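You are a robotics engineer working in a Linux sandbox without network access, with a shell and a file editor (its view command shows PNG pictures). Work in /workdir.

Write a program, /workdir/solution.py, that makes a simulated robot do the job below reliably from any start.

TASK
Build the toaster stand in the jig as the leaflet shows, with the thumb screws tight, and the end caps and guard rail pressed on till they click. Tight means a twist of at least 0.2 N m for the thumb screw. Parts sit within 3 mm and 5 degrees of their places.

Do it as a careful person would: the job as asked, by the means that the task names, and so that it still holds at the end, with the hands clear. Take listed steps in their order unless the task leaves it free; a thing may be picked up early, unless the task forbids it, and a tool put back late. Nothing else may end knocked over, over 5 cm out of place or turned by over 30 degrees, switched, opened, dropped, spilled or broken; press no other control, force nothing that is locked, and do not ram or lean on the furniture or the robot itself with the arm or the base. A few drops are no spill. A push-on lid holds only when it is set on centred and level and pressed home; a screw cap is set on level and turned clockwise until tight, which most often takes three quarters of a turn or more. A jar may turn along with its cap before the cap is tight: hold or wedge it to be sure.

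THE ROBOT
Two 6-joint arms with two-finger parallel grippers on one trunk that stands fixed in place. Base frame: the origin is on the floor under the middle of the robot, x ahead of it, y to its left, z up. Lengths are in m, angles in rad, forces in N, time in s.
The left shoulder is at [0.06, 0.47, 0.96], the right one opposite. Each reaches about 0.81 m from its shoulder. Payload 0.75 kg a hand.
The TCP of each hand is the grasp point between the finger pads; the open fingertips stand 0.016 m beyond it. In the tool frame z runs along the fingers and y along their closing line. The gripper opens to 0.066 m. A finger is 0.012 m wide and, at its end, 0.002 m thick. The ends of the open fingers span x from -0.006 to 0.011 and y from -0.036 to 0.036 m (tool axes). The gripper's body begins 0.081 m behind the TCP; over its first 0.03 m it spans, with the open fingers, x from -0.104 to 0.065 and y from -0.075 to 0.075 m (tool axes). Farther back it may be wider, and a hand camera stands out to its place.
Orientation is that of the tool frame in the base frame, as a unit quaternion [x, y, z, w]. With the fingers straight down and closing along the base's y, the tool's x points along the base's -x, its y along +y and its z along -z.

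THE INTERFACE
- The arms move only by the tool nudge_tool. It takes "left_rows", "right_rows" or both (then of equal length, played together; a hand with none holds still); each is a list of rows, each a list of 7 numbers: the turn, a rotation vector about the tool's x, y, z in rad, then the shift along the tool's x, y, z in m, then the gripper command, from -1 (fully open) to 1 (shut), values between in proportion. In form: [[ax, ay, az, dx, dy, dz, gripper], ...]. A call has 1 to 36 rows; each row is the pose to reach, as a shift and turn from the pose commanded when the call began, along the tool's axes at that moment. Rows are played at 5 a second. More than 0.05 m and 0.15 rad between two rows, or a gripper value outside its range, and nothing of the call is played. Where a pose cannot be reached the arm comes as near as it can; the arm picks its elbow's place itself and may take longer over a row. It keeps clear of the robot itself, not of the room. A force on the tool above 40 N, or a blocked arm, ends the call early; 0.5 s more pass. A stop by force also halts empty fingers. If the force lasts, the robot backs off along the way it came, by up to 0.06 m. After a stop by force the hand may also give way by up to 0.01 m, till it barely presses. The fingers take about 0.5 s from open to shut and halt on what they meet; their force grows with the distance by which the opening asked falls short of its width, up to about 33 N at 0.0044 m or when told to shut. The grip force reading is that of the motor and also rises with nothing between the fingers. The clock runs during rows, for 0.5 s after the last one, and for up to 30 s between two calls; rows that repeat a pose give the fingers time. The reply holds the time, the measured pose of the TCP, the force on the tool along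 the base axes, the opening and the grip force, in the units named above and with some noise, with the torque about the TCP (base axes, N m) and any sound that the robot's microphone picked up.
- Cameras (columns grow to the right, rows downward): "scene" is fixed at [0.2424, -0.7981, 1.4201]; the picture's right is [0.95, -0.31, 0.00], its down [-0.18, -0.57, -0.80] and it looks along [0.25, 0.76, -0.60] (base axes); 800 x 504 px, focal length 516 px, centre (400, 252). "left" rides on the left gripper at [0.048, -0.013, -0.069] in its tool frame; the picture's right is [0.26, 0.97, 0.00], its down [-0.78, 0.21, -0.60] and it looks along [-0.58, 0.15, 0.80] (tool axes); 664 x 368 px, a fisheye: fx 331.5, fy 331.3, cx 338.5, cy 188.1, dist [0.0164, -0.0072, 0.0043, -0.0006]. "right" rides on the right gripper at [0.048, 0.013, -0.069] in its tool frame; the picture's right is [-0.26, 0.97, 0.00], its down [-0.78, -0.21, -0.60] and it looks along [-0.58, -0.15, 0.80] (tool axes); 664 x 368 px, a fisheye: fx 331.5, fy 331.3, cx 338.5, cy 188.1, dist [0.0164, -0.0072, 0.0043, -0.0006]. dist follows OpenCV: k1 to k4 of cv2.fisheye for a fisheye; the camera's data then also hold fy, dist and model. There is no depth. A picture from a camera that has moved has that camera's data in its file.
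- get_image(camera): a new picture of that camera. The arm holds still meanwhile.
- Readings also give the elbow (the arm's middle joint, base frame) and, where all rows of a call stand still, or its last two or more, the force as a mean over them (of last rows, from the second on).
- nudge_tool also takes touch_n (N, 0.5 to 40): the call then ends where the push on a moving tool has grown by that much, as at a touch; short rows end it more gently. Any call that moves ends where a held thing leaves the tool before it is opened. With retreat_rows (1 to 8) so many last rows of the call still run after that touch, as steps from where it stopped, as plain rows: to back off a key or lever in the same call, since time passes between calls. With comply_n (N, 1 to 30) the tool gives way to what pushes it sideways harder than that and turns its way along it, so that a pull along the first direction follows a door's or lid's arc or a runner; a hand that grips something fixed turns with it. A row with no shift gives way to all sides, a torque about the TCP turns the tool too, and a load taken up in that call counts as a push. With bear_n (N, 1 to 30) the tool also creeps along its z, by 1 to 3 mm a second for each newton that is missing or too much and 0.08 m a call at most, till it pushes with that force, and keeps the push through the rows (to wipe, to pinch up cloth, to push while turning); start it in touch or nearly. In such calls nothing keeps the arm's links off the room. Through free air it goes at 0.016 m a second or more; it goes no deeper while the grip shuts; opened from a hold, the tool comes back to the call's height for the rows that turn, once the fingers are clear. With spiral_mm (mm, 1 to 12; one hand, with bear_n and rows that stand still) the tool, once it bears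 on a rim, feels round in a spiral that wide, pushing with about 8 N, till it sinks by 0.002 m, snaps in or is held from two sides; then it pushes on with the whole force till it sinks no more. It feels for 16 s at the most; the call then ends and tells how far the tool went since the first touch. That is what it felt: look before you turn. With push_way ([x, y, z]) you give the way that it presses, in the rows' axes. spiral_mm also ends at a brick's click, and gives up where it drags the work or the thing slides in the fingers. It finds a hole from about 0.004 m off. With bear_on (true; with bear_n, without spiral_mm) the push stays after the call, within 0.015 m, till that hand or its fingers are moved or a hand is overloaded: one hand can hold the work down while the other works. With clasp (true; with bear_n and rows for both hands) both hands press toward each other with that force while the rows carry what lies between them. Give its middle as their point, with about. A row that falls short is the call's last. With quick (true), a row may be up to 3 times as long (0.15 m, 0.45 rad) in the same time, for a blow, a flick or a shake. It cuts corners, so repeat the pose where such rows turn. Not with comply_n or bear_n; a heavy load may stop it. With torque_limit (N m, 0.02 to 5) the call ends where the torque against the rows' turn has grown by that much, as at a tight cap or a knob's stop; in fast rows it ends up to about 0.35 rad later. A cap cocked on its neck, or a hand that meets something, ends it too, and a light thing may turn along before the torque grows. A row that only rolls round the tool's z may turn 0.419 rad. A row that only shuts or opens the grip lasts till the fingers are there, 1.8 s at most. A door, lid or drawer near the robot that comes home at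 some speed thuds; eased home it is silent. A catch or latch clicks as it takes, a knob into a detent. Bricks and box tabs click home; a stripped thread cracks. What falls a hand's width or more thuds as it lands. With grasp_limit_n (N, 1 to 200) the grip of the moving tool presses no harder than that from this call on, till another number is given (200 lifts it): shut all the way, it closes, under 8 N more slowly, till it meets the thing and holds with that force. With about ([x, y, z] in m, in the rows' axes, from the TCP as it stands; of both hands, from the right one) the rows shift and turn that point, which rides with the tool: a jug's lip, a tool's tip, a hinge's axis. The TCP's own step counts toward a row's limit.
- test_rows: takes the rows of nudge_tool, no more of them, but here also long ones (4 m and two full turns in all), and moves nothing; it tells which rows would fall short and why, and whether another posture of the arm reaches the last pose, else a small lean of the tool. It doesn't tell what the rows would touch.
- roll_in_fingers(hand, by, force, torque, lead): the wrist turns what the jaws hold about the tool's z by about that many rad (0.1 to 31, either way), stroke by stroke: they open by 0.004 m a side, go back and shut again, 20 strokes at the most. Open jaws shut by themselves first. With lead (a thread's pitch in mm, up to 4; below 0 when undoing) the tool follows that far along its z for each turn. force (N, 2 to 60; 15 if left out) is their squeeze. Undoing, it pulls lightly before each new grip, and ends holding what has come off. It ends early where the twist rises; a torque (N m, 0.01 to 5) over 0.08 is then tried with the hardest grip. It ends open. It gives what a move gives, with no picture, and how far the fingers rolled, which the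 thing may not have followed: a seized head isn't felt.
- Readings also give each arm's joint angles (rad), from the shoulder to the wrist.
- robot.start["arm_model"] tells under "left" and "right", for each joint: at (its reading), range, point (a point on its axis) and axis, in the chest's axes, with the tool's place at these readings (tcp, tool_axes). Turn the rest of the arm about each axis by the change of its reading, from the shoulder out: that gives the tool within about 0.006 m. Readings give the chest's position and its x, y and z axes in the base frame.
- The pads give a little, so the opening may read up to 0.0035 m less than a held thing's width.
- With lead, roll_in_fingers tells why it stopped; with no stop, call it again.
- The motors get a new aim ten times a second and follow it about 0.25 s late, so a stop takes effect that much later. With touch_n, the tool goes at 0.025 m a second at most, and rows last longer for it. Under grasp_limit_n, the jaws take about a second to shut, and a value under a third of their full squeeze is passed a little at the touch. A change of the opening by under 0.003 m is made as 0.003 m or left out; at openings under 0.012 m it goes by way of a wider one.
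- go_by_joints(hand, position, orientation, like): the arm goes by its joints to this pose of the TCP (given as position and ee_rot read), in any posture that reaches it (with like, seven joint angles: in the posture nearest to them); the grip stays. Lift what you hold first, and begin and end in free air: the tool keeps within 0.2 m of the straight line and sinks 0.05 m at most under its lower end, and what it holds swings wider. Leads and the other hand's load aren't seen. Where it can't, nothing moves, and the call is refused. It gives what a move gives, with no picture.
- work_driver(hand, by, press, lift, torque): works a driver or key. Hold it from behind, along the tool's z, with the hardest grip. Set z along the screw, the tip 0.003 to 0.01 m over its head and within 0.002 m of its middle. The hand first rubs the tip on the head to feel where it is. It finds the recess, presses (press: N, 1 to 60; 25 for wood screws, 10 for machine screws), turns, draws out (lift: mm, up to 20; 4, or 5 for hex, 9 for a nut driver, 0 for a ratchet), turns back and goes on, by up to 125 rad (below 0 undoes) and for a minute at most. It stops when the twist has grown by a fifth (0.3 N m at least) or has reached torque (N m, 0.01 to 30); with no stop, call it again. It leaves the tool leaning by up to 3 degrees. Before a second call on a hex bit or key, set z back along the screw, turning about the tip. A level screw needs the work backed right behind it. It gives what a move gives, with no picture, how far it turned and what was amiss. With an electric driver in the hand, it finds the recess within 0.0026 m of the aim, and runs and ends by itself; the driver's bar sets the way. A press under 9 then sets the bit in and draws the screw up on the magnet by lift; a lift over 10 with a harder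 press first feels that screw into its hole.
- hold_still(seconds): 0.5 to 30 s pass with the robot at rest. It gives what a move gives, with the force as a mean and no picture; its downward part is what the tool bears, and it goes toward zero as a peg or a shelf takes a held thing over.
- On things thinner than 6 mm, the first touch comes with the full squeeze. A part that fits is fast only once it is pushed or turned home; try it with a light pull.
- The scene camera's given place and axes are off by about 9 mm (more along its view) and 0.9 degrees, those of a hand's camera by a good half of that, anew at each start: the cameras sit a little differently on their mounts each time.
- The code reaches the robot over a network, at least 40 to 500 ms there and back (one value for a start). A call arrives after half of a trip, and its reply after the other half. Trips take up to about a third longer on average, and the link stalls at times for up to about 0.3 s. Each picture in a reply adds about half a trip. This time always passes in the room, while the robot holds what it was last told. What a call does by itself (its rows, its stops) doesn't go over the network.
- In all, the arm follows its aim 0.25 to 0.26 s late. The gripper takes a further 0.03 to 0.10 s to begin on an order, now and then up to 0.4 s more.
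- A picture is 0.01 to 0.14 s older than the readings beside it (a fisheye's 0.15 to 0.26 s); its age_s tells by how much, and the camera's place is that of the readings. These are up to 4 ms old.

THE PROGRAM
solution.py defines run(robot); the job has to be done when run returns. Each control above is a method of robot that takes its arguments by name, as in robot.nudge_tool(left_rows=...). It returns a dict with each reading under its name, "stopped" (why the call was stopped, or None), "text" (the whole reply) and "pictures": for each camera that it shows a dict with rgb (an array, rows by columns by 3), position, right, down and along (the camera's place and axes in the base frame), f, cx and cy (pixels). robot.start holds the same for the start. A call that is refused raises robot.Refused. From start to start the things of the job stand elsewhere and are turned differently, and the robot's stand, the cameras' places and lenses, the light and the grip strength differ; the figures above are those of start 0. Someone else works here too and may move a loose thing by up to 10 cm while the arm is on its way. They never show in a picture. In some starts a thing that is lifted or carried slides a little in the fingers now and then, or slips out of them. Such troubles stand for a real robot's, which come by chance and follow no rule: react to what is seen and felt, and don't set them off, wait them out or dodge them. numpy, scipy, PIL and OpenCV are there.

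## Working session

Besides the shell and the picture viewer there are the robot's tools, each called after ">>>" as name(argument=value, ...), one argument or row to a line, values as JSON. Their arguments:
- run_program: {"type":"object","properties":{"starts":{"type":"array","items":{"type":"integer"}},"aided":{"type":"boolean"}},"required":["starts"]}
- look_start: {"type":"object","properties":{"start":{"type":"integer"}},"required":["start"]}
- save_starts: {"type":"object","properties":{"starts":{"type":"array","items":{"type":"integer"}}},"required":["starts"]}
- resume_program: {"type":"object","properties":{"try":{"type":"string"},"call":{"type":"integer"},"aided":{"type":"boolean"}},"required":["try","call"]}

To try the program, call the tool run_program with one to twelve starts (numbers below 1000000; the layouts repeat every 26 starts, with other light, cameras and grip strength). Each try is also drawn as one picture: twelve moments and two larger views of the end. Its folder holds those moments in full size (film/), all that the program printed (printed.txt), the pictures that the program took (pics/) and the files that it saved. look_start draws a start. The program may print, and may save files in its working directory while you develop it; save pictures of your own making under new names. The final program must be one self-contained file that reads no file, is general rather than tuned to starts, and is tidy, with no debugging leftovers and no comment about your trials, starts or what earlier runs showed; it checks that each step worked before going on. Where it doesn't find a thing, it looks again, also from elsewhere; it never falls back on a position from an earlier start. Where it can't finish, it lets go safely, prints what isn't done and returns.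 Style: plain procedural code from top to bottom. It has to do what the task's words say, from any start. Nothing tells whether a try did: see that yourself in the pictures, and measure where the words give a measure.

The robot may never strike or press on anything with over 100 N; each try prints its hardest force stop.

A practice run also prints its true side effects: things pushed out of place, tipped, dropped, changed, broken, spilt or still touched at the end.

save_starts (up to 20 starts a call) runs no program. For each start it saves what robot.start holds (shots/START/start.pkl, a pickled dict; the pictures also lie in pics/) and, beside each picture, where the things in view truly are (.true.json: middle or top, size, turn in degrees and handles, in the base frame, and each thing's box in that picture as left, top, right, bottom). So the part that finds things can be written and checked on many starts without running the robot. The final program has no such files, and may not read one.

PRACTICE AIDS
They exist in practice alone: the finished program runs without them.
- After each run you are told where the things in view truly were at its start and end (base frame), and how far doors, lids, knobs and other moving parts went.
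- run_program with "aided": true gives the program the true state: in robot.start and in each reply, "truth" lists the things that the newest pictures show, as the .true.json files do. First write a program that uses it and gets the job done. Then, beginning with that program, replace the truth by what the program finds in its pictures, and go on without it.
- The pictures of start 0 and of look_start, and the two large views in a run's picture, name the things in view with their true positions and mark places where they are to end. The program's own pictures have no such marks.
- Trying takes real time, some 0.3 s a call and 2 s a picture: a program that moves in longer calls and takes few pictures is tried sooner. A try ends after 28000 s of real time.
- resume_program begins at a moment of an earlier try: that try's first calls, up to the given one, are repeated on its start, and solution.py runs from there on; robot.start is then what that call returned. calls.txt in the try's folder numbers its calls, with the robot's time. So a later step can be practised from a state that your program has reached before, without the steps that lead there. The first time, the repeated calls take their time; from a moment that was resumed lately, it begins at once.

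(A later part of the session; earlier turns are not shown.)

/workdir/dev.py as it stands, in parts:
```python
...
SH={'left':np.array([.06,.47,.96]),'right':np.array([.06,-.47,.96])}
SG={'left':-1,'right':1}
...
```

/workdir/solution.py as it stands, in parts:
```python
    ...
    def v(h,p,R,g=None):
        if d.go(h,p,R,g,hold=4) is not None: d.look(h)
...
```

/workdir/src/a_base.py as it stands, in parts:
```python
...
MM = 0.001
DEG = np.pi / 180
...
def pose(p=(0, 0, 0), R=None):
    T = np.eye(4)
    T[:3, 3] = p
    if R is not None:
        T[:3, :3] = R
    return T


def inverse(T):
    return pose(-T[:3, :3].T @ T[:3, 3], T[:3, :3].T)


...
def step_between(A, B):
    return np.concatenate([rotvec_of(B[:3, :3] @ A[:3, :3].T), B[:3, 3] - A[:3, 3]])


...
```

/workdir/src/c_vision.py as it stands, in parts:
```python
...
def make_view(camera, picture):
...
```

```bash
cd /workdir
cat > kin1.py <<'E'
from geom import *
import pickle
from dev import SH,SG,fk,ik
from scipy.optimize import least_squares
np.set_printoptions(precision=2,suppress=True,linewidth=200)
log=pickle.load(open('runs/005_start25/log.pkl','rb'))
G,B,P,intr=pickle.load(open('ba1.pkl','rb'))
for h,idx in(('right',range(2,26)),('left',range(26,40))):
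    print(h)
    for i in idx:
        e=log[i];l=e['last'];v=make_view(h,e['pic']);T=pose(l[h+'_position'],Rotation.from_quat(l[h+'_ee_rot']).as_matrix())
        M=inverse(T)@v.pose;Tt=P[i]@inverse(M);d=step_between(T,Tt)
        print(i,np.delete(l[h+'_joint angles'],2),'world',d[:3]/DEG,d[3:]/MM,'tool',T[:3,:3].T@d[:3]/DEG,T[:3,:3].T@d[3:]/MM)
E
python3 kin1.py
```

```text
right
2 [ 0.61  1.01  0.92 -0.4   0.48  0.54] world [ 2.24 -2.29  0.07] [-8.39 14.24  8.09] tool [-0.98 -2.93  0.87] [-3.62 16.26 -7.82]
3 [ 0.67  0.48  1.33 -0.12  1.02  0.36] world [ 0.91 -3.86 -1.85] [-0.29  8.64  5.62] tool [ 1.05 -3.93  1.62] [-4.38  8.18 -4.49]
4 [ 0.51  1.02  0.63 -0.13  1.27  0.53] world [ 0.03 -4.15 -2.33] [-0.08  5.84  5.13] tool [ 0.56 -4.15  2.25] [-1.23  5.85 -4.97]
5 [0.61 0.68 1.36 0.   1.12 0.61] world [-0.65 -4.32 -1.71] [0.75 4.39 0.99] tool [ 0.62 -4.3   1.77] [-0.73  4.38 -1.06]
6 [0.59 0.72 1.26 0.15 1.38 0.54] world [-2.01 -4.36 -2.09] [ 0.6   2.52 -2.42] tool [ 1.41 -4.36  2.53] [-1.21  2.52  2.18]
7 [ 0.64  0.6   1.5   0.01  1.06 -0.4 ] world [-0.07 -3.8  -1.57] [0.28 6.06 1.28] tool [ 3.29 -1.88  1.59] [-5.35  2.84 -1.32]
8 [0.75 0.59 1.45 0.18 1.33 0.69] world [-1.62 -4.67 -1.88] [-0.14  2.87 -3.93] tool [ 1.04 -4.64  2.3 ] [-0.92  2.92  3.79]
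9 [0.87 0.57 1.55 0.01 1.02 0.86] world [ 0.33 -4.01 -1.65] [0.21 5.78 0.59] tool [-0.35 -4.    1.67] [-0.2   5.78 -0.62]
10 [ 0.98  0.51  1.76 -0.2   0.8   1.12] world [ 1.67 -3.49 -0.81] [-3.15  8.91  2.39] tool [-1.52 -3.48  1.12] [ 2.72  8.88 -2.98]
11 [ 0.92  0.47  1.87  0.03  0.64 -0.15] world [ 1.5  -2.97 -1.15] [-4.3   8.47  2.3 ] tool [ 1.98 -2.78  0.84] [-5.48  7.96 -1.42]
12 [ 0.84  0.46  1.95  0.64  0.49 -1.27] world [ 0.33 -1.73 -1.46] [-4.52 -1.99  0.39] tool [ 2.18 -0.32  0.6 ] [ 1.63  4.51 -1.21]
13 [ 0.96  0.55  1.53  0.12  0.92 -0.69] world [ 1.18 -2.85 -1.79] [-3.98  7.44  1.3 ] tool [ 3.13 -1.16  1.26] [-7.56  3.95  0.03]
14 [ 0.87  0.22  1.41 -0.    1.53  0.87] world [-0.02 -4.73 -2.79] [1.09 5.64 0.58] tool [ 0.01 -4.67  2.88] [-1.12  5.62 -0.71]
15 [0.42 0.13 1.59 0.14 1.74 0.42] world [-3.27 -4.34 -2.82] [ 2.6   0.91 -3.39] tool [ 2.09 -4.34  3.77] [-3.61  0.9   2.29]
16 [0.06 0.41 1.13 0.04 2.04 0.07] world [-4.64 -3.4  -2.89] [ 3.02 -0.66 -2.61] tool [ 2.99 -3.45  4.54] [-3.85 -0.68  1.08]
17 [0.06 0.26 1.46 0.03 1.61 0.06] world [-3.61 -3.41 -2.67] [ 2.99 -1.67 -0.19] tool [ 3.02 -3.46  3.27] [-2.97 -1.66 -0.42]
18 [0.51 0.31 1.35 0.01 1.49 1.56] world [-1.94 -3.94 -2.88] [1.5  2.13 1.09] tool [-2.47 -3.65  2.86] [ 1.1   2.36 -1.08]
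19 [ 0.52  0.36  1.5  -0.14  1.35  2.13] world [-1.75 -4.15 -1.82] [0.41 3.32 1.97] tool [-3.81 -1.74  2.45] [ 2.96  0.41 -2.47]
20 [ 0.55  0.51  1.58 -0.3   1.24  2.24] world [-1.24 -4.46 -0.77] [1.13 5.15 2.47] tool [-3.97 -1.24  2.18] [ 4.06  1.13 -4.01]
21 [ 0.54  0.55  1.63 -0.32  1.15  2.26] world [-1.08 -4.29 -0.59] [0.83 5.37 2.14] tool [-3.86 -1.09  1.97] [ 4.37  0.85 -3.79]
22 [ 0.62  0.43  1.9  -0.32  1.06  2.37] world [-0.61 -4.28 -0.32] [0.18 5.56 1.46] tool [-3.9  -0.61  1.78] [ 4.71  0.17 -3.29]
23 [0.64 0.2  2.12 0.01 0.82 1.42] world [-0.61 -3.78 -1.18] [0.22 2.83 1.47] tool [-2.25 -3.1   1.18] [ 1.85  2.15 -1.47]
24 [ 0.64 -0.06  1.73  0.    1.49  0.64] world [-0.9  -4.61 -2.76] [3.04 2.51 1.03] tool [ 0.85 -4.58  2.81] [-3.01  2.51 -1.11]
25 [ 0.26 -0.54  2.15  0.01  1.53  0.26] world [-2.17 -3.95 -3.02] [ 4.12 -3.07  2.63] tool [ 2.18 -3.98  2.98] [-4.13 -3.04 -2.64]
left
26 [0.38 0.56 1.01 0.18 1.97 0.41] world [1.72 0.62 3.06] [2.67 0.52 2.43] tool [-0.25  0.61 -3.5 ] [-1.38  0.51 -3.33]
27 [0.43 0.47 1.57 0.13 1.36 0.39] world [1.24 0.23 3.09] [0.68 0.26 0.49] tool [-0.32  0.21 -3.32] [-0.51  0.26 -0.66]
28 [0.27 0.39 1.8  0.07 1.13 0.23] world [1.06 0.4  3.2 ] [-0.2  -1.55  0.97] tool [-0.43  0.37 -3.35] [ 0.38 -1.55 -0.9 ]
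29 [0.26 0.4  1.74 0.02 1.   1.47] world [0.84 0.19 3.16] [ 1.4  -0.46  0.75] tool [-0.42 -0.71 -3.16] [-0.03 -1.47 -0.76]
30 [ 0.42  0.29  2.06 -0.33  0.84  1.88] world [ 0.87 -0.93  2.95] [1.34 0.85 1.06] tool [-0.17 -1.11 -3.01] [-1.48 -0.96 -0.73]
31 [0.58 0.59 1.4  0.01 1.14 0.58] world [0.39 0.01 3.2 ] [0.67 0.9  0.31] tool [-0.39 -0.01 -3.2 ] [-0.68  0.89 -0.32]
32 [0.68 0.6  1.56 0.01 0.99 0.67] world [0.61 0.01 3.17] [ 0.6   1.37 -0.03] tool [-0.58  0.01 -3.17] [-0.6   1.37  0.02]
33 [ 0.63  0.68  1.25 -0.12  1.33 -0.73] world [0.87 0.31 3.28] [0.08 2.25 1.2 ] tool [ 0.69  0.89 -3.21] [ 2.37  0.47 -0.82]
34 [ 0.88  0.66  1.38 -0.03  1.3  -0.16] world [ 1.22 -0.02  3.28] [0.34 2.08 0.69] tool [ 0.    1.04 -3.34] [ 1.74  1.33 -0.37]
35 [ 0.86  0.62  1.58 -0.    0.96 -0.18] world [0.86 0.53 3.15] [-0.19  2.67 -0.2 ] tool [ 0.07  1.   -3.15] [2.4  1.17 0.23]
36 [0.86 0.61 1.6  0.01 0.95 0.85] world [ 0.74 -0.23  2.96] [ 1.21  2.13 -0.29] tool [-0.71 -0.21 -2.97] [-1.19  2.14  0.29]
37 [0.96 0.57 1.59 0.   1.   0.97] world [0.89 0.   3.33] [ 2.81  1.57 -0.15] tool [-0.85  0.05 -3.34] [-2.82  1.55  0.14]
38 [ 0.94  0.55  1.63  0.16  0.64 -0.39] world [0.51 1.64 2.77] [ 0.14  2.33 -1.74] tool [ 0.37  1.03 -3.07] [2.59 0.93 0.92]
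39 [ 0.78  0.56  1.23 -0.04  1.19  0.26] world [0.14 0.44 3.13] [ 0.28  0.82 -0.34] tool [-0.44  0.44 -3.1 ] [0.22 0.85 0.3 ]
```

```bash
cd /workdir; ls -la; ls runs; wc -l src/* *.py
```

```text
total 88
drwxr-xr-x  9 agent agent  4096 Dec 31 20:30 .
drwxr-xr-x 22 root  root   4096 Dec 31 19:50 ..
drwxr-xr-x  2 agent agent  4096 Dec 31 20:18 __pycache__
-rw-r--r--  1 agent agent  1395 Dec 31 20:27 ba0.py
-rw-r--r--  1 agent agent 11850 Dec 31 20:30 ba1.pkl
-rw-r--r--  1 agent agent  4173 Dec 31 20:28 ba1.py
-rw-r--r--  1 agent agent  2973 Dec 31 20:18 dev.py
-rw-r--r--  1 agent agent  3942 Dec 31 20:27 geom.py
-rw-r--r--  1 agent agent   672 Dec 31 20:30 kin1.py
drwxr-xr-x  2 agent agent  4096 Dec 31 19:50 pics
drwxr-xr-x  6 agent agent  4096 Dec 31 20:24 runs
-rw-r--r--  1 agent agent   703 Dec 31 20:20 sheet.py
drwxr-xr-x 30 agent agent  4096 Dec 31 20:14 shots
-rw-r--r--  1 agent agent   988 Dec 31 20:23 solution.py
drwxr-xr-x  2 agent agent  4096 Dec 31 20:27 src
drwxr-xr-x  3 agent agent  4096 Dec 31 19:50 start0
-rw-r--r--  1 agent agent   813 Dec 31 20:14 tr.py
drwxr-xr-x  2 agent agent  4096 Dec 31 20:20 v
003_start1
004_start25
005_start25
006_start13
  222 src/a_base.py
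  185 src/c_vision.py
   24 ba0.py
   71 ba1.py
   50 dev.py
   50 geom.py
   13 kin1.py
   13 sheet.py
   29 solution.py
   13 tr.py
  670 total
```

```bash
cd /workdir; cat dev.py; cat kin1.py; cat src/a_base.py
```

```text
import numpy as np, time, os, sys, pickle
from scipy.spatial.transform import Rotation as Rot
np.set_printoptions(precision=4,suppress=True,linewidth=200)
def Rx(a): c,s=np.cos(a),np.sin(a); return np.array([[1,0,0],[0,c,-s],[0,s,c]])
def Ry(a): c,s=np.cos(a),np.sin(a); return np.array([[c,0,s],[0,1,0],[-s,0,c]])
def Rz(a): c,s=np.cos(a),np.sin(a); return np.array([[c,-s,0],[s,c,0],[0,0,1]])
D=np.diag([-1.,1,-1]); deg=np.pi/180
SH={'left':np.array([.06,.47,.96]),'right':np.array([.06,-.47,.96])}
SG={'left':-1,'right':1}
LO=np.array([-3.054,-1.815,0.035,-3.054,-1.8326,-3.054]);HI=np.array([3.054,1.2217,3.1067,3.054,2.199,3.054])
def fk(h,q):
    s=SG[h];R=Rz(s*q[0])@Ry(q[1]);e=SH[h]+R@[.0596,0,.3];R=R@Ry(q[2]);w=e+R@[0,0,.3]
    R=R@Rz(s*q[3])@Ry(q[4])@Rz(s*q[5]);return w+R@[0,0,.2],R
def ik(h,p,R):
    s=SG[h];w=np.array(p)-R[:,2]*.2-SH[h];a=np.hypot(.0596,.3);b=.3;r=np.linalg.norm(w)
    c=(r*r-a*a-b*b)/(2*a*b)
    if abs(c)>1: return None
    e=np.arccos(c);off=np.arctan2(.0596,.3)
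    q1=np.arctan2(w[1],w[0]);q2=np.arctan2(np.hypot(w[0],w[1]),w[2])-np.arctan2(b*np.sin(e),a+b*np.cos(e))-off;q3=e+off
    M=(Rz(q1)@Ry(q2+q3)).T@R
    q5=np.arccos(np.clip(M[2,2],-1,1));q4=np.arctan2(M[1,2],M[0,2]);q6=np.arctan2(M[2,1],-M[2,0])
    return np.array([s*q1,q2,q3,s*q4,q5,s*q6])
def tool(az=0,tilt=0,roll=0):
    return Rz(az*deg)@Ry(-tilt*deg)@D@Rz(-roll*deg)
class Dev:
    def __init__(s,robot):
        s.r=robot;s.last=robot.start;s.log=[];s.g={'left':-1,'right':-1}
        s.cmd={h:s.pose(h) for h in SH}
    def pose(s,h): return np.array(s.last[h+'_position']),Rot.from_quat(s.last[h+'_ee_rot']).as_matrix()
    def go(s,h,p,R,g=None,v=0.035,hold=2,verbose=False,**kw):
        if g is not None: s.g[h]=g
        q=ik(h,p,R)
        if q is None or (q<LO).any() or (q>HI).any() or q[2]<0.35: print('unreachable',h,p,q);return None
        p0,R0=s.cmd[h]
        d=R0.T@(np.array(p)-p0); rv=Rot.from_matrix(R0.T@R).as_rotvec()
        n=int(max(np.linalg.norm(d)/v,np.linalg.norm(rv)/0.12))+1
        rows=[list(rv*i/n)+list(d*i/n)+[s.g[h]] for i in range(1,n+1)]
        rows+= [rows[-1]]*hold
        r=s.r.nudge_tool(**{h+'_rows':rows[:36]},**kw);s.last=r
        s.cmd[h]=(np.array(p),R)
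        pm,Rm=s.pose(h)
        print(h,'go',np.array(p),'err mm',((pm-p)*1000).round(1),'deg',(Rot.from_matrix(Rm@R.T).as_rotvec()/deg).round(2),'F',r[h+'_force'],'open',r[h+'_opening'],r['stopped'],[l for l in r['text'].split('\n') if not any(k in l for k in('_position','_ee_rot','force:','_torque','_opening','angles','_elbow','chest','time:','allow'))])
        if verbose: print(r['text'])
        if 'out of reach' in r['text'] or r['stopped']: s.cmd[h]=(pm,Rm)
        return r
    def look(s,c):
        r=s.r.get_image(camera=c)
        s.log.append(dict(cam=c,pic=r['pictures'][c],last={k:v for k,v in s.last.items() if k!='pictures'},truth=r.get('truth'),cmd=dict(s.cmd)))
        return r
    def save(s): pickle.dump(s.log,open('log.pkl','wb'))
from geom import *
import pickle
from dev import SH,SG,fk,ik
from scipy.optimize import least_squares
np.set_printoptions(precision=2,suppress=True,linewidth=200)
log=pickle.load(open('runs/005_start25/log.pkl','rb'))
G,B,P,intr=pickle.load(open('ba1.pkl','rb'))
for h,idx in(('right',range(2,26)),('left',range(26,40))):
    print(h)
    for i in idx:
        e=log[i];l=e['last'];v=make_view(h,e['pic']);T=pose(l[h+'_position'],Rotation.from_quat(l[h+'_ee_rot']).as_matrix())
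        M=inverse(T)@v.pose;Tt=P[i]@inverse(M);d=step_between(T,Tt)
        print(i,np.delete(l[h+'_joint angles'],2),'world',d[:3]/DEG,d[3:]/MM,'tool',T[:3,:3].T@d[:3]/DEG,T[:3,:3].T@d[3:]/MM)
import os

os.environ.setdefault("OPENBLAS_NUM_THREADS", "1")

from types import SimpleNamespace as Record

import cv2
import numpy as np
from scipy.spatial.transform import Rotation

cv2.setNumThreads(1)

MM = 0.001
DEG = np.pi / 180
HANDS = ("left", "right")
X, Y, Z = np.eye(3)
RANDOM = np.random.default_rng(0)


# ---------------------------------------------------------------- poses

def unit(v):
    v = np.asarray(v, float)
    return v / np.maximum(np.linalg.norm(v, axis=-1, keepdims=True), 1e-12)


def norm(v):
    return float(np.linalg.norm(v))


def skew(v):
    return np.array([[0, -v[2], v[1]], [v[2], 0, -v[0]], [-v[1], v[0], 0.0]])


def turn(rotvec):
    return cv2.Rodrigues(np.asarray(rotvec, float))[0]


def rotvec_of(R):
    return Rotation.from_matrix(R).as_rotvec()


def pose(p=(0, 0, 0), R=None):
    T = np.eye(4)
    T[:3, 3] = p
    if R is not None:
        T[:3, :3] = R
    return T


def inverse(T):
    return pose(-T[:3, :3].T @ T[:3, 3], T[:3, :3].T)


def carry(T, points):
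    return np.asarray(points, float) @ T[:3, :3].T + T[:3, 3]


def shifted(T, shift):
    return pose(T[:3, 3] + shift, T[:3, :3])


def turned(T, rotvec, about=None):
    """T turned in the base frame about a point, by default its own origin."""
    about = T[:3, 3] if about is None else np.asarray(about)
    R = turn(rotvec)
    return pose(about + R @ (T[:3, 3] - about), R @ T[:3, :3])


def moved(T, step):
    """T after a step: a turn about its origin and a shift, in the base frame."""
    return pose(T[:3, 3] + step[3:], turn(step[:3]) @ T[:3, :3])


def step_between(A, B):
    return np.concatenate([rotvec_of(B[:3, :3] @ A[:3, :3].T), B[:3, 3] - A[:3, 3]])


def step_at(source, target):
    """Matrix that restates a small step about one point as a step about another."""
    M = np.eye(6)
    M[3:, :3] = -skew(np.asarray(target) - source)
    return M


def both(R):
    M = np.zeros((6, 6))
    M[:3, :3] = M[3:, 3:] = R
    return M


def yaw_of(T):
    return float(np.arctan2(T[1, 0], T[0, 0]))


def axes_from(z, y):
    """Axes with this z, and with y as near to the given one as it can be."""
    z = unit(z)
    x = unit(np.cross(y, z))
    return np.column_stack([x, np.cross(z, x), z])


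def any_axes(z):
    return axes_from(z, Y if abs(unit(z)[1]) < 0.9 else X)


# ---------------------------------------------------------------- shapes (sizes in mm)

def loft(bottom, top, tone):
    """Convex piece between two outlines with the same number of corners."""
    n = len(bottom)
    corners = np.vstack([bottom, top]).astype(float) * MM
    faces = [list(range(n)), list(range(n, 2 * n))]
    faces += [[i, (i + 1) % n, n + (i + 1) % n, n + i] for i in range(n)]
    middle = corners.mean(0)
    planes = []
    for face in faces:
        c = corners[face] - corners[face].mean(0)
        normal = unit(np.cross(c, np.roll(c, -1, 0)).sum(0))
        normal *= np.sign(normal @ (corners[face].mean(0) - middle))
        planes.append([*normal, (corners[face] @ normal).mean()])
    planes = np.array(planes)
    edges = []
    for i in range(n):
        j = (i + 1) % n
        edges += [(i, j, 0, 2 + i), (n + i, n + j, 1, 2 + i), (i, n + i, 2 + (i - 1) % n, 2 + i)]
    lines = [(corners[a], corners[b], planes[f, :3], planes[g, :3]) for a, b, f, g in edges]
    return Record(corners=corners, planes=planes, lines=lines, tone=tone)


def oblong(x, y, half_x, half_y, z):
    return [(x + a * half_x, y + b * half_y, z) for a, b in ((-1, -1), (1, -1), (1, 1), (-1, 1))]


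def box(x, y, half_x, half_y, low, high, tone):
    return loft(oblong(x, y, half_x, half_y, low), oblong(x, y, half_x, half_y, high), tone)


def circle(centre, radius, axis=Z, n=20):
    a = np.arange(n) * 2 * np.pi / n
    return np.asarray(centre) + radius * np.column_stack([np.cos(a), np.sin(a), 0 * a]) @ any_axes(axis).T


def rod(a, b, radius, tone, end_radius=None, n=20):
    axis = np.subtract(b, a)
    return loft(circle(a, radius, axis, n), circle(b, end_radius or radius, axis, n), tone)


def mark(outline, normal=Z):
    """Outline drawn on a face, such as the rim of a hole."""
    c = np.asarray(outline, float) * MM
    lines = [(a, b, normal, normal) for a, b in zip(c, np.roll(c, -1, 0))]
    return Record(corners=c, planes=None, lines=lines, tone="mark")


TONES = ("mark", "dark", "orange", "teal", "brass", "white", "steel", "wood", "plain")


def shape(pieces, pitch=1.0, shown=None):
    """Points along the edges of the pieces, and the planes that bound them."""
    solids = [p for p in pieces if p.planes is not None]
    rows = []
    for piece in pieces:
        own = []
        for a, b, left, right in piece.lines if piece.tone != "plain" else []:
            n = max(1, int(norm(b - a) / (pitch * MM) + 0.4))
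            at = a + (np.arange(n)[:, None] + 0.5) / n * (b - a)
            rest = [*unit(b - a), *left, *right, norm(b - a) / n, TONES.index(piece.tone)]
            own.append(np.hstack([at, np.tile(rest, (n, 1))]))
        if own:
            own = np.vstack(own)
            for other in solids:
                if other is not piece and piece.planes is not None:
                    inside = (own[:, :3] @ other.planes[:, :3].T < other.planes[:, 3] - 0.02 * MM).all(1)
                    own = own[~inside]
            rows.append(own)
    rows = np.vstack(rows) if rows else np.zeros((0, 14))
    planes = np.zeros((len(solids), 12, 4))
    for i, piece in enumerate(solids):
        sides = len(piece.planes) - 2
        kept = [0, 1] + [2 + k * sides // 10 for k in range(10)]
        planes[i] = piece.planes[kept]
    middles = np.array([p.corners.mean(0) for p in solids])
    radii = np.array([np.linalg.norm(p.corners - m, axis=1).max() for p, m in zip(solids, middles)])
    corners = np.vstack([p.corners for p in solids])
    return Record(points=rows[:, :3], tangents=rows[:, 3:6], left=rows[:, 6:9], right=rows[:, 9:12],
                  pitch=rows[:, 12], tone=rows[:, 13].astype(int), rank=(np.arange(len(rows)) * 0.618034) % 1,
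                  planes=planes, middles=middles, radii=radii, corners=corners, solids=solids)


def placed_planes(form, T):
    normals = form.planes[..., :3] @ T[:3, :3].T
    return np.concatenate([normals, form.planes[..., 3:] + (normals @ T[:3, 3])[..., None]], -1)


def gather(placed):
    """The convex pieces of several placed shapes in one record."""
    if not placed:
        return Record(planes=np.zeros((0, 12, 4)), middles=np.zeros((0, 3)), radii=np.zeros(0))
    return Record(planes=np.concatenate([placed_planes(f, T) for f, T in placed]),
                  middles=np.vstack([carry(T, f.middles) for f, T in placed]),
                  radii=np.concatenate([f.radii for f, _ in placed]))


def hidden(eye, points, pieces, margin):
    """Which points lie behind a piece, grown by the margin, as seen from the eye."""
    rays = points - eye
    length = np.linalg.norm(rays, axis=1)
    rays = rays / length[:, None]
    to = pieces.middles - eye
    along = rays @ to.T
    reach = pieces.radii + max(margin, 0) * 3
    near = ((to ** 2).sum(1) - along ** 2 < reach ** 2) & (along - reach < length[:, None]) & (along > -reach)
    i, k = np.nonzero(near)
    room = (pieces.planes[..., 3] + margin - pieces.planes[..., :3] @ eye)[k]
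    rate = np.einsum("nfc,nc->nf", pieces.planes[k, :, :3], rays[i])
    at = room / np.where(np.abs(rate) < 1e-9, 1e-9, rate)
    enter = np.where(rate <= -1e-9, at, 0).max(1)
    leave = np.where(rate > -1e-9, at, 9).min(1)
    out = np.zeros(len(points), bool)
    out[i[(enter < leave) & (enter < length[i] - 0.5 * MM - 2 * max(margin, 0))]] = True
    return out
```

```bash
cd /workdir; cat src/c_vision.py; cat geom.py
```

```text
# ---------------------------------------------------------------- pictures

def project(view, local):
    """Pixels of points given in the camera's frame."""
    if view.dist is None:
        flat = local[..., :2] / np.maximum(local[..., 2:], 1e-3)
    else:
        r = np.maximum(np.linalg.norm(local[..., :2], axis=-1, keepdims=True), 1e-9)
        angle = np.arctan2(r, local[..., 2:])
        a2 = np.minimum(angle, 1.4) ** 2
        k = view.dist
        flat = local[..., :2] / r * angle * (1 + a2 * (k[0] + a2 * (k[1] + a2 * (k[2] + a2 * k[3]))))
    return flat * view.focal + view.centre


def pixels_of(view, points):
    return project(view, (np.asarray(points) - view.pose[:3, 3]) @ view.pose[:3, :3])


def rays_of(view, pixels):
    flat = (np.atleast_2d(pixels).astype(float) - view.centre) / view.focal
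    if view.dist is None:
        local = unit(np.column_stack([flat, np.ones(len(flat))]))
    else:
        r = np.maximum(np.linalg.norm(flat, axis=1), 1e-9)
        angle, k = r.copy(), view.dist
        for _ in range(4):
            a2 = angle ** 2
            angle = r / (1 + a2 * (k[0] + a2 * (k[1] + a2 * (k[2] + a2 * k[3]))))
        local = np.column_stack([flat * (np.sin(angle) / r)[:, None], np.cos(angle)])
    return local @ view.pose[:3, :3].T


def in_picture(view, pixels, border=3):
    h, w = view.rgb.shape[:2]
    inside = (pixels > border).all(-1) & (pixels[..., 0] < w - 1 - border) & (pixels[..., 1] < h - 1 - border)
    if view.dist is not None:
        inside &= np.linalg.norm((pixels - view.centre) / view.focal, axis=-1) < 1.06
    return inside


def read_at(image, pixels):
    shape_in = pixels.shape[:-1]
    flat = pixels.reshape(-1, 2).astype(np.float32)
    count = len(flat)
    flat = np.vstack([flat, np.zeros((-count % 512 + 512, 2), np.float32)]).reshape(-1, 512, 2)
    out = cv2.remap(image, flat, None, cv2.INTER_LINEAR, borderMode=cv2.BORDER_REPLICATE)
    return out.reshape(-1, *image.shape[2:])[:count].reshape(*shape_in, *image.shape[2:])


def make_view(camera, picture):
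    fisheye = picture.get("model") == "fisheye"
    view = Record(camera=camera, rgb=np.asarray(picture["rgb"]), maps={},
                  focal=np.array([picture["f"], picture.get("fy", picture["f"])], float),
                  centre=np.array([picture["cx"], picture["cy"]], float),
                  dist=np.array(picture["dist"], float) if fisheye else None,
                  pose=pose(picture["position"], axes_from(picture["along"], picture["down"])))
    if not fisheye:
        view.centre -= 0.5
    view.image = cv2.GaussianBlur(view.rgb.astype(np.float32), (0, 0), 0.7)
    return view


def contrast(slope, level):
    """Edge strength from 0 to 1; the same step counts for more in the dark."""
    power = (slope ** 2).mean(-1)
    return power / (power + (0.9 + 0.022 * level) ** 2)


def outline(view, form, T, blockers=None, fingers=None, spacing=3.0, hulls=True):
    """The visible edge points of a placed shape, with their pixels and how these move with it."""
    eye = view.pose[:3, 3]
    to = form.points - carry(inverse(T), eye)
    distance = np.linalg.norm(to, axis=1)
    left, right = (to * form.left).sum(1) / distance, (to * form.right).sum(1) / distance
    rim = left * right < 0
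    sharp = (form.left * form.right).sum(1) < 0.8
    keep = rim | ((left < -0.05) & (right < -0.05) & (sharp | (form.tone == 0)))
    across = np.linalg.norm(np.cross(to, form.tangents), axis=1) / distance
    keep &= form.rank < form.pitch * across / distance * view.focal[0] / spacing
    index = np.nonzero(keep)[0]
    points = carry(T, form.points[index])
    local = (points - eye) @ view.pose[:3, :3]
    pixels = project(view, local)
    keep = in_picture(view, pixels) & (local[:, 2] > 0.01)
    for pieces, margin in ((blockers, -0.15 * MM), (fingers, 0.8 * MM)):
        if pieces is not None and keep.any():
            keep[keep] = ~hidden(eye, points[keep], pieces, margin)
    index, points, local, pixels = index[keep], points[keep], local[keep], pixels[keep]
    slope = np.stack([project(view, local + 1e-5 * axis) - pixels for axis in view.pose[:3, :3]], -1) / 1e-5
    along = unit(np.einsum("nij,nj->ni", slope, form.tangents[index] @ T[:3, :3].T))
    normal = np.column_stack([-along[:, 1], along[:, 0]])
    outward = np.einsum("nij,nj->ni", slope, (form.left + form.right)[index] @ T[:3, :3].T)
    normal *= np.where((normal * outward).sum(1) < 0, -1, 1)[:, None]
    lever = (points - T[:3, 3])[:, None, :]
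    motion = np.concatenate([np.cross(lever, slope), slope], -1)
    return Record(index=index, points=points, pixels=pixels, normal=normal, motion=motion, slope=slope,
                  rate=np.einsum("ni,nij->nj", normal, motion), rim=rim[index], tone=form.tone[index])


def find_edges(view, line, reach):
    """For each point of an outline the few strongest edges across it: their offsets and strengths."""
    offsets = np.arange(-reach - 1, reach + 1.25, 0.5)
    along = np.column_stack([-line.normal[:, 1], line.normal[:, 0]])[:, None]
    at = line.pixels[:, None] + offsets[None, :, None] * line.normal[:, None]
    colours = (read_at(view.image, at) + read_at(view.image, at + along) + read_at(view.image, at - along)) / 3
    slope = colours[:, 2:] - colours[:, :-2]
    size = np.sqrt((slope ** 2).mean(-1))
    strength = contrast(slope, colours[:, 1:-1].mean(-1))
    dark = (line.tone == TONES.index("dark")) & line.rim
    strength *= np.where(dark[:, None] & (slope.sum(-1) < 0), 0.25, 1)
    before, middle, after = size[:, :-2], size[:, 1:-1], size[:, 2:]
    strength = np.where((middle >= before) & (middle > after), strength[:, 1:-1], 0)
    place = offsets[2:-2] + 0.25 * (before - after) / np.minimum(before - 2 * middle + after, -1e-6)
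    best = np.argsort(-strength, 1)[:, :4]
    line.found = np.clip(np.take_along_axis(place, best, 1), -reach - 1, reach + 1)
    line.strength = np.take_along_axis(strength, best, 1)


def pull_of(line, shift, blur):
    """Where the edges near each point draw it, and how firmly."""
    near = line.strength * np.exp(-0.5 * ((line.found - shift[:, None]) / blur) ** 2)
    total = near.sum(1)
    return (near * line.found).sum(1) / np.maximum(total, 1e-9), total / (total + 0.25)


def edge_maps(view, blur):
    """For eight directions, how near each pixel is to an edge that runs that way; 0 on average."""
    if "thin" not in view.maps:
        gx, gy = (cv2.Sobel(view.image, cv2.CV_32F, a, 1 - a, scale=1 / 8) for a in (1, 0))
        xx, yy, xy = (gx * gx).mean(-1), (gy * gy).mean(-1), (gx * gy).mean(-1)
        angle = 0.5 * np.arctan2(2 * xy, xx - yy)
        size = np.sqrt(xx + yy)
        grid = np.stack(np.meshgrid(np.arange(size.shape[1]), np.arange(size.shape[0])), -1).astype(np.float32)
        way = np.stack([np.cos(angle), np.sin(angle)], -1)
        ridge = np.ones(size.shape, bool)
        for sign in (1, -1):
            ridge &= size >= cv2.remap(size, grid + sign * way, None, cv2.INTER_LINEAR)
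        strength = contrast(size[..., None] * 0.7, view.image.mean(-1)) * ridge
        view.maps["thin"] = [(strength * np.cos(angle - k * np.pi / 8) ** 16).astype(np.float32) for k in range(8)]
    if blur not in view.maps:
        layers = []
        for thin in view.maps["thin"]:
            near = np.minimum(cv2.GaussianBlur(thin, (0, 0), blur) * 2.5 * blur, 1)
            layers.append(near - 0.7 * cv2.blur(near, (int(8 * blur + 9),) * 2))
        view.maps[blur] = np.array(layers)
    return view.maps[blur]


def map_score(view, line, pixels, blur):
    maps = edge_maps(view, blur)
    layer = np.round(np.arctan2(line.normal[:, 1], line.normal[:, 0]) / (np.pi / 8)).astype(int) % 8
    u = np.clip(pixels[..., 0] + 0.5, 0, maps.shape[2] - 1).astype(int)
    v = np.clip(pixels[..., 1] + 0.5, 0, maps.shape[1] - 1).astype(int)
    return maps[layer, v, u] @ np.where(line.rim, 1.0, 0.6)


def search(sights, spread, count=1500):
    """The step, drawn from a spread, that lays the outlines best on their pictures' edges.

    A sight is a view, an outline and the matrix that maps the step to that outline's own step.
    """
    sights = [(view, line, line.motion @ M) for view, line, M in sights if len(line.index)]
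    if not sights:
        return np.zeros(len(spread))
    values, vectors = np.linalg.eigh(spread)
    root = vectors * np.sqrt(np.maximum(values, 0))
    moves = [(motion @ root).astype(np.float32) for _, _, motion in sights]
    every = np.concatenate(moves).reshape(-1, len(spread))
    sizes, ways = np.linalg.eigh(every.T @ every / len(every) * 2)
    sizes = np.sqrt(np.maximum(sizes, 1e-9))
    total = sum(len(line.index) for _, line, _ in sights)
    tries = np.vstack([np.zeros(len(spread)), RANDOM.normal(size=(count, len(spread))) * 1.2])
    blurs = [b for b in (8, 4, 2) if b < sizes.max() * 0.7] + [2, 1, 1]
    for blur in blurs:
        score = -0.5 * (tries ** 2).sum(1) * (0.01 * total + 0.3)
        for (view, line, _), move in zip(sights, moves):
            pixels = line.pixels.astype(np.float32) + np.tensordot(tries.astype(np.float32), move, (1, 2))
            score += map_score(view, line, pixels, blur)
        best = tries[np.argsort(-score)[:count // 40]]
        jitter = RANDOM.normal(size=(count // 2, len(spread))) * np.minimum(0.6, 0.6 * blur / sizes) @ ways.T
        tries = np.vstack([best, best[(RANDOM.random(count // 2) ** 2 * len(best)).astype(int)] + jitter])
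    return root @ best[0]
import sys
exec(open('/workdir/src/a_base.py').read()); exec(open('/workdir/src/c_vision.py').read())
G0=dict(sx=102,sy=140,so=14,sm=11,si=8.7,sc=4,pl=12,
 post=8,tr_hi=169,tr_lo=153,tr_w=8,lr_hi=60,lr_lo=44,lr_w=8,tab_x=65,tab_w=7.5,tab_lo=42,tab_hi=45,pin_y=18,pin_r=3,pin_hi=55,pin_tip=61,cp_r=4,cp_hi=175,cp_tip=181,th_x=50,th_r=3.2,
 bh=122,bhr=3.5,
 sw=92,sfloor=2,swall=1.5,pk_hx=8,pk_lo=3,pk_hi=18,pk_d=13,pk_y=50,bu_x=78,bu_y=101,bu_r=6,bu_hi=14,sh_y=140,sh_x=50,sh_r=3.5,sh_rc=4.5,
 ft_x=150,ft_y0=-100,ft_y1=175,ft_t=6,fs_o=14,fs_hi=24,bt_x=80,bt_w=4,bt_y0=-55,bt_y1=55,
 st_x=175,st_y0=-105,st_y1=165,rb_r=6.5,rb_hi=25,rail_r=3,rail_b=12,
 pt_x0=-20,pt_x1=95,pt_y0=-175,pt_y1=175,rk_x0=77,rk_x1=83,rk_y=120,rk_hi=58,rp_lo=45,rp_hi=58,rp_hy=8,rp_x=65,
 )
def shapes(G):
    g=Record(**G);S={}
    P=[box(0,0,125,170,0,g.pl,'steel')]
    for a in(-1,1):
        for b in(-1,1):
            P+=[box(a*g.sx,b*g.sy,g.so,g.so,g.pl,48,'orange'),mark(oblong(a*g.sx,b*g.sy,g.sm,g.sm,48)),mark(oblong(a*g.sx,b*g.sy,g.si,g.si,48-g.sc))][:2]
    S['jig']=shape(P,1.5)
    P=[box(a*(110-g.post),0,g.post,g.post,0,205,'dark') for a in(-1,1)]
    P+=[box(0,0,111-2*g.post,g.tr_w-.03,g.tr_lo,g.tr_hi,'dark'),box(0,0,111-2*g.post,g.lr_w-.03,g.lr_lo,g.lr_hi,'dark')]
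    for a in(-1,0,1):
        P+=[box(a*g.tab_x,(26+g.post)/2,g.tab_w,(26-g.post)/2,g.tab_lo,g.tab_hi,'dark'),rod((a*g.tab_x,g.pin_y,g.tab_hi),(a*g.tab_x,g.pin_y,g.pin_hi),g.pin_r,'steel'),rod((a*g.tab_x,g.pin_y,g.pin_hi),(a*g.tab_x,g.pin_y,g.pin_tip),g.pin_r,'steel',1)]
    P+=[rod((0,0,g.tr_hi),(0,0,g.cp_hi),g.cp_r,'steel'),rod((0,0,g.cp_hi),(0,0,g.cp_tip),g.cp_r,'steel',1.3)]+[mark(circle((a*g.th_x,0,g.tr_hi),g.th_r)) for a in(-1,1)]
    S['frame']=shape(P,1.5)
    S['brace']=shape([box(0,0,129,7.5,-7.5,7.5,'dark')]+[mark(circle((a*g.bh,0,7.5),g.bhr)) for a in(-1,1)],1.5)
    P=[box(0,0,g.sw-.1,167.9,0.1,g.sfloor,'dark')]+[box(a*(g.sw-g.swall/2),0,g.swall/2,168,0,18,'dark') for a in(-1,1)]+[box(0,a*(168-g.swall/2),g.sw-.03,g.swall/2,0,18,'dark') for a in(-1,1)]
    for k in range(-2,3):
        P+=[box(-g.sw-g.pk_d/2,k*g.pk_y,g.pk_d/2,g.pk_hx,g.pk_lo,g.pk_hi,'steel')]
    for a in(-1,1):
        P+=[rod((g.bu_x,a*g.bu_y,g.sfloor),(g.bu_x,a*g.bu_y,g.bu_hi),g.bu_r,'steel')]+[mark(circle((b*g.sh_x,a*g.sh_y,g.sfloor),g.sh_r if b else g.sh_rc)) for b in(-1,0,1)]
    S['shelf']=shape(P,1.5)
    S['ftray']=shape([box(0,(g.ft_y0+g.ft_y1)/2,g.ft_x,(g.ft_y1-g.ft_y0)/2,0,g.ft_t,'wood')]+[box(a*102,y,g.fs_o,g.fs_o,g.ft_t,g.fs_hi,'wood') for a in(-1,1) for y in(-9,-74)]+[box(a*g.bt_x,98+(g.bt_y0+g.bt_y1)/2,g.bt_w,(g.bt_y1-g.bt_y0)/2,g.ft_t,16.5,'wood') for a in(-1,1)],2)
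    S['stray']=shape([box(0,(g.st_y0+g.st_y1)/2,g.st_x,(g.st_y1-g.st_y0)/2,0,g.ft_t,'wood')]+[rod((a*101,143,g.ft_t),(a*101,143,g.rb_hi),g.rb_r,'wood') for a in(-1,1)],2)
    half=[(101,0,0)]+[(101-g.rail_b+g.rail_b*np.cos(t),0,61-g.rail_b+g.rail_b*np.sin(t)) for t in np.linspace(0,np.pi/2,4)]
    path=half+[(-x,y,z) for x,y,z in half[::-1]]
    S['rail']=shape([rod(a,b,g.rail_r,'steel') for a,b in zip(path,path[1:])],1.5)
    P=[box((g.pt_x0+g.pt_x1)/2,(g.pt_y0+g.pt_y1)/2,(g.pt_x1-g.pt_x0)/2,(g.pt_y1-g.pt_y0)/2,0,g.ft_t,'wood'),box((g.rk_x0+g.rk_x1)/2,0,(g.rk_x1-g.rk_x0)/2,g.rk_y,g.ft_t,g.rk_hi,'wood')]
    P+=[box((g.rp_x+g.rk_x0)/2,50*k,(g.rk_x0-g.rp_x)/2,g.rp_hy,g.rp_lo,g.rp_hi,'wood') for k in range(-2,3)]
    S['ptray']=shape(P,2)
    S['cap']=shape([box(0,0,11,11,0,18,'teal')])
    return S
def finger_mask(view):
    g=view.image.max(-1)<85
    return g
def draw(view,lines,out=None,sc=2,gamma=0.7):
    im=np.ascontiguousarray((255*(view.rgb[:,:,::-1]/255.)**gamma).astype(np.uint8));im=cv2.resize(im,None,fx=sc,fy=sc,interpolation=cv2.INTER_CUBIC)
    for l in lines:
        for u,r in zip(l.pixels,l.rim):
            cv2.circle(im,(int((u[0]+.5)*sc*4-2),int((u[1]+.5)*sc*4-2)),3,(0,255,0) if r else (0,0,255),-1,cv2.LINE_AA,2)
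    if out: cv2.imwrite(out,im)
    return im
```

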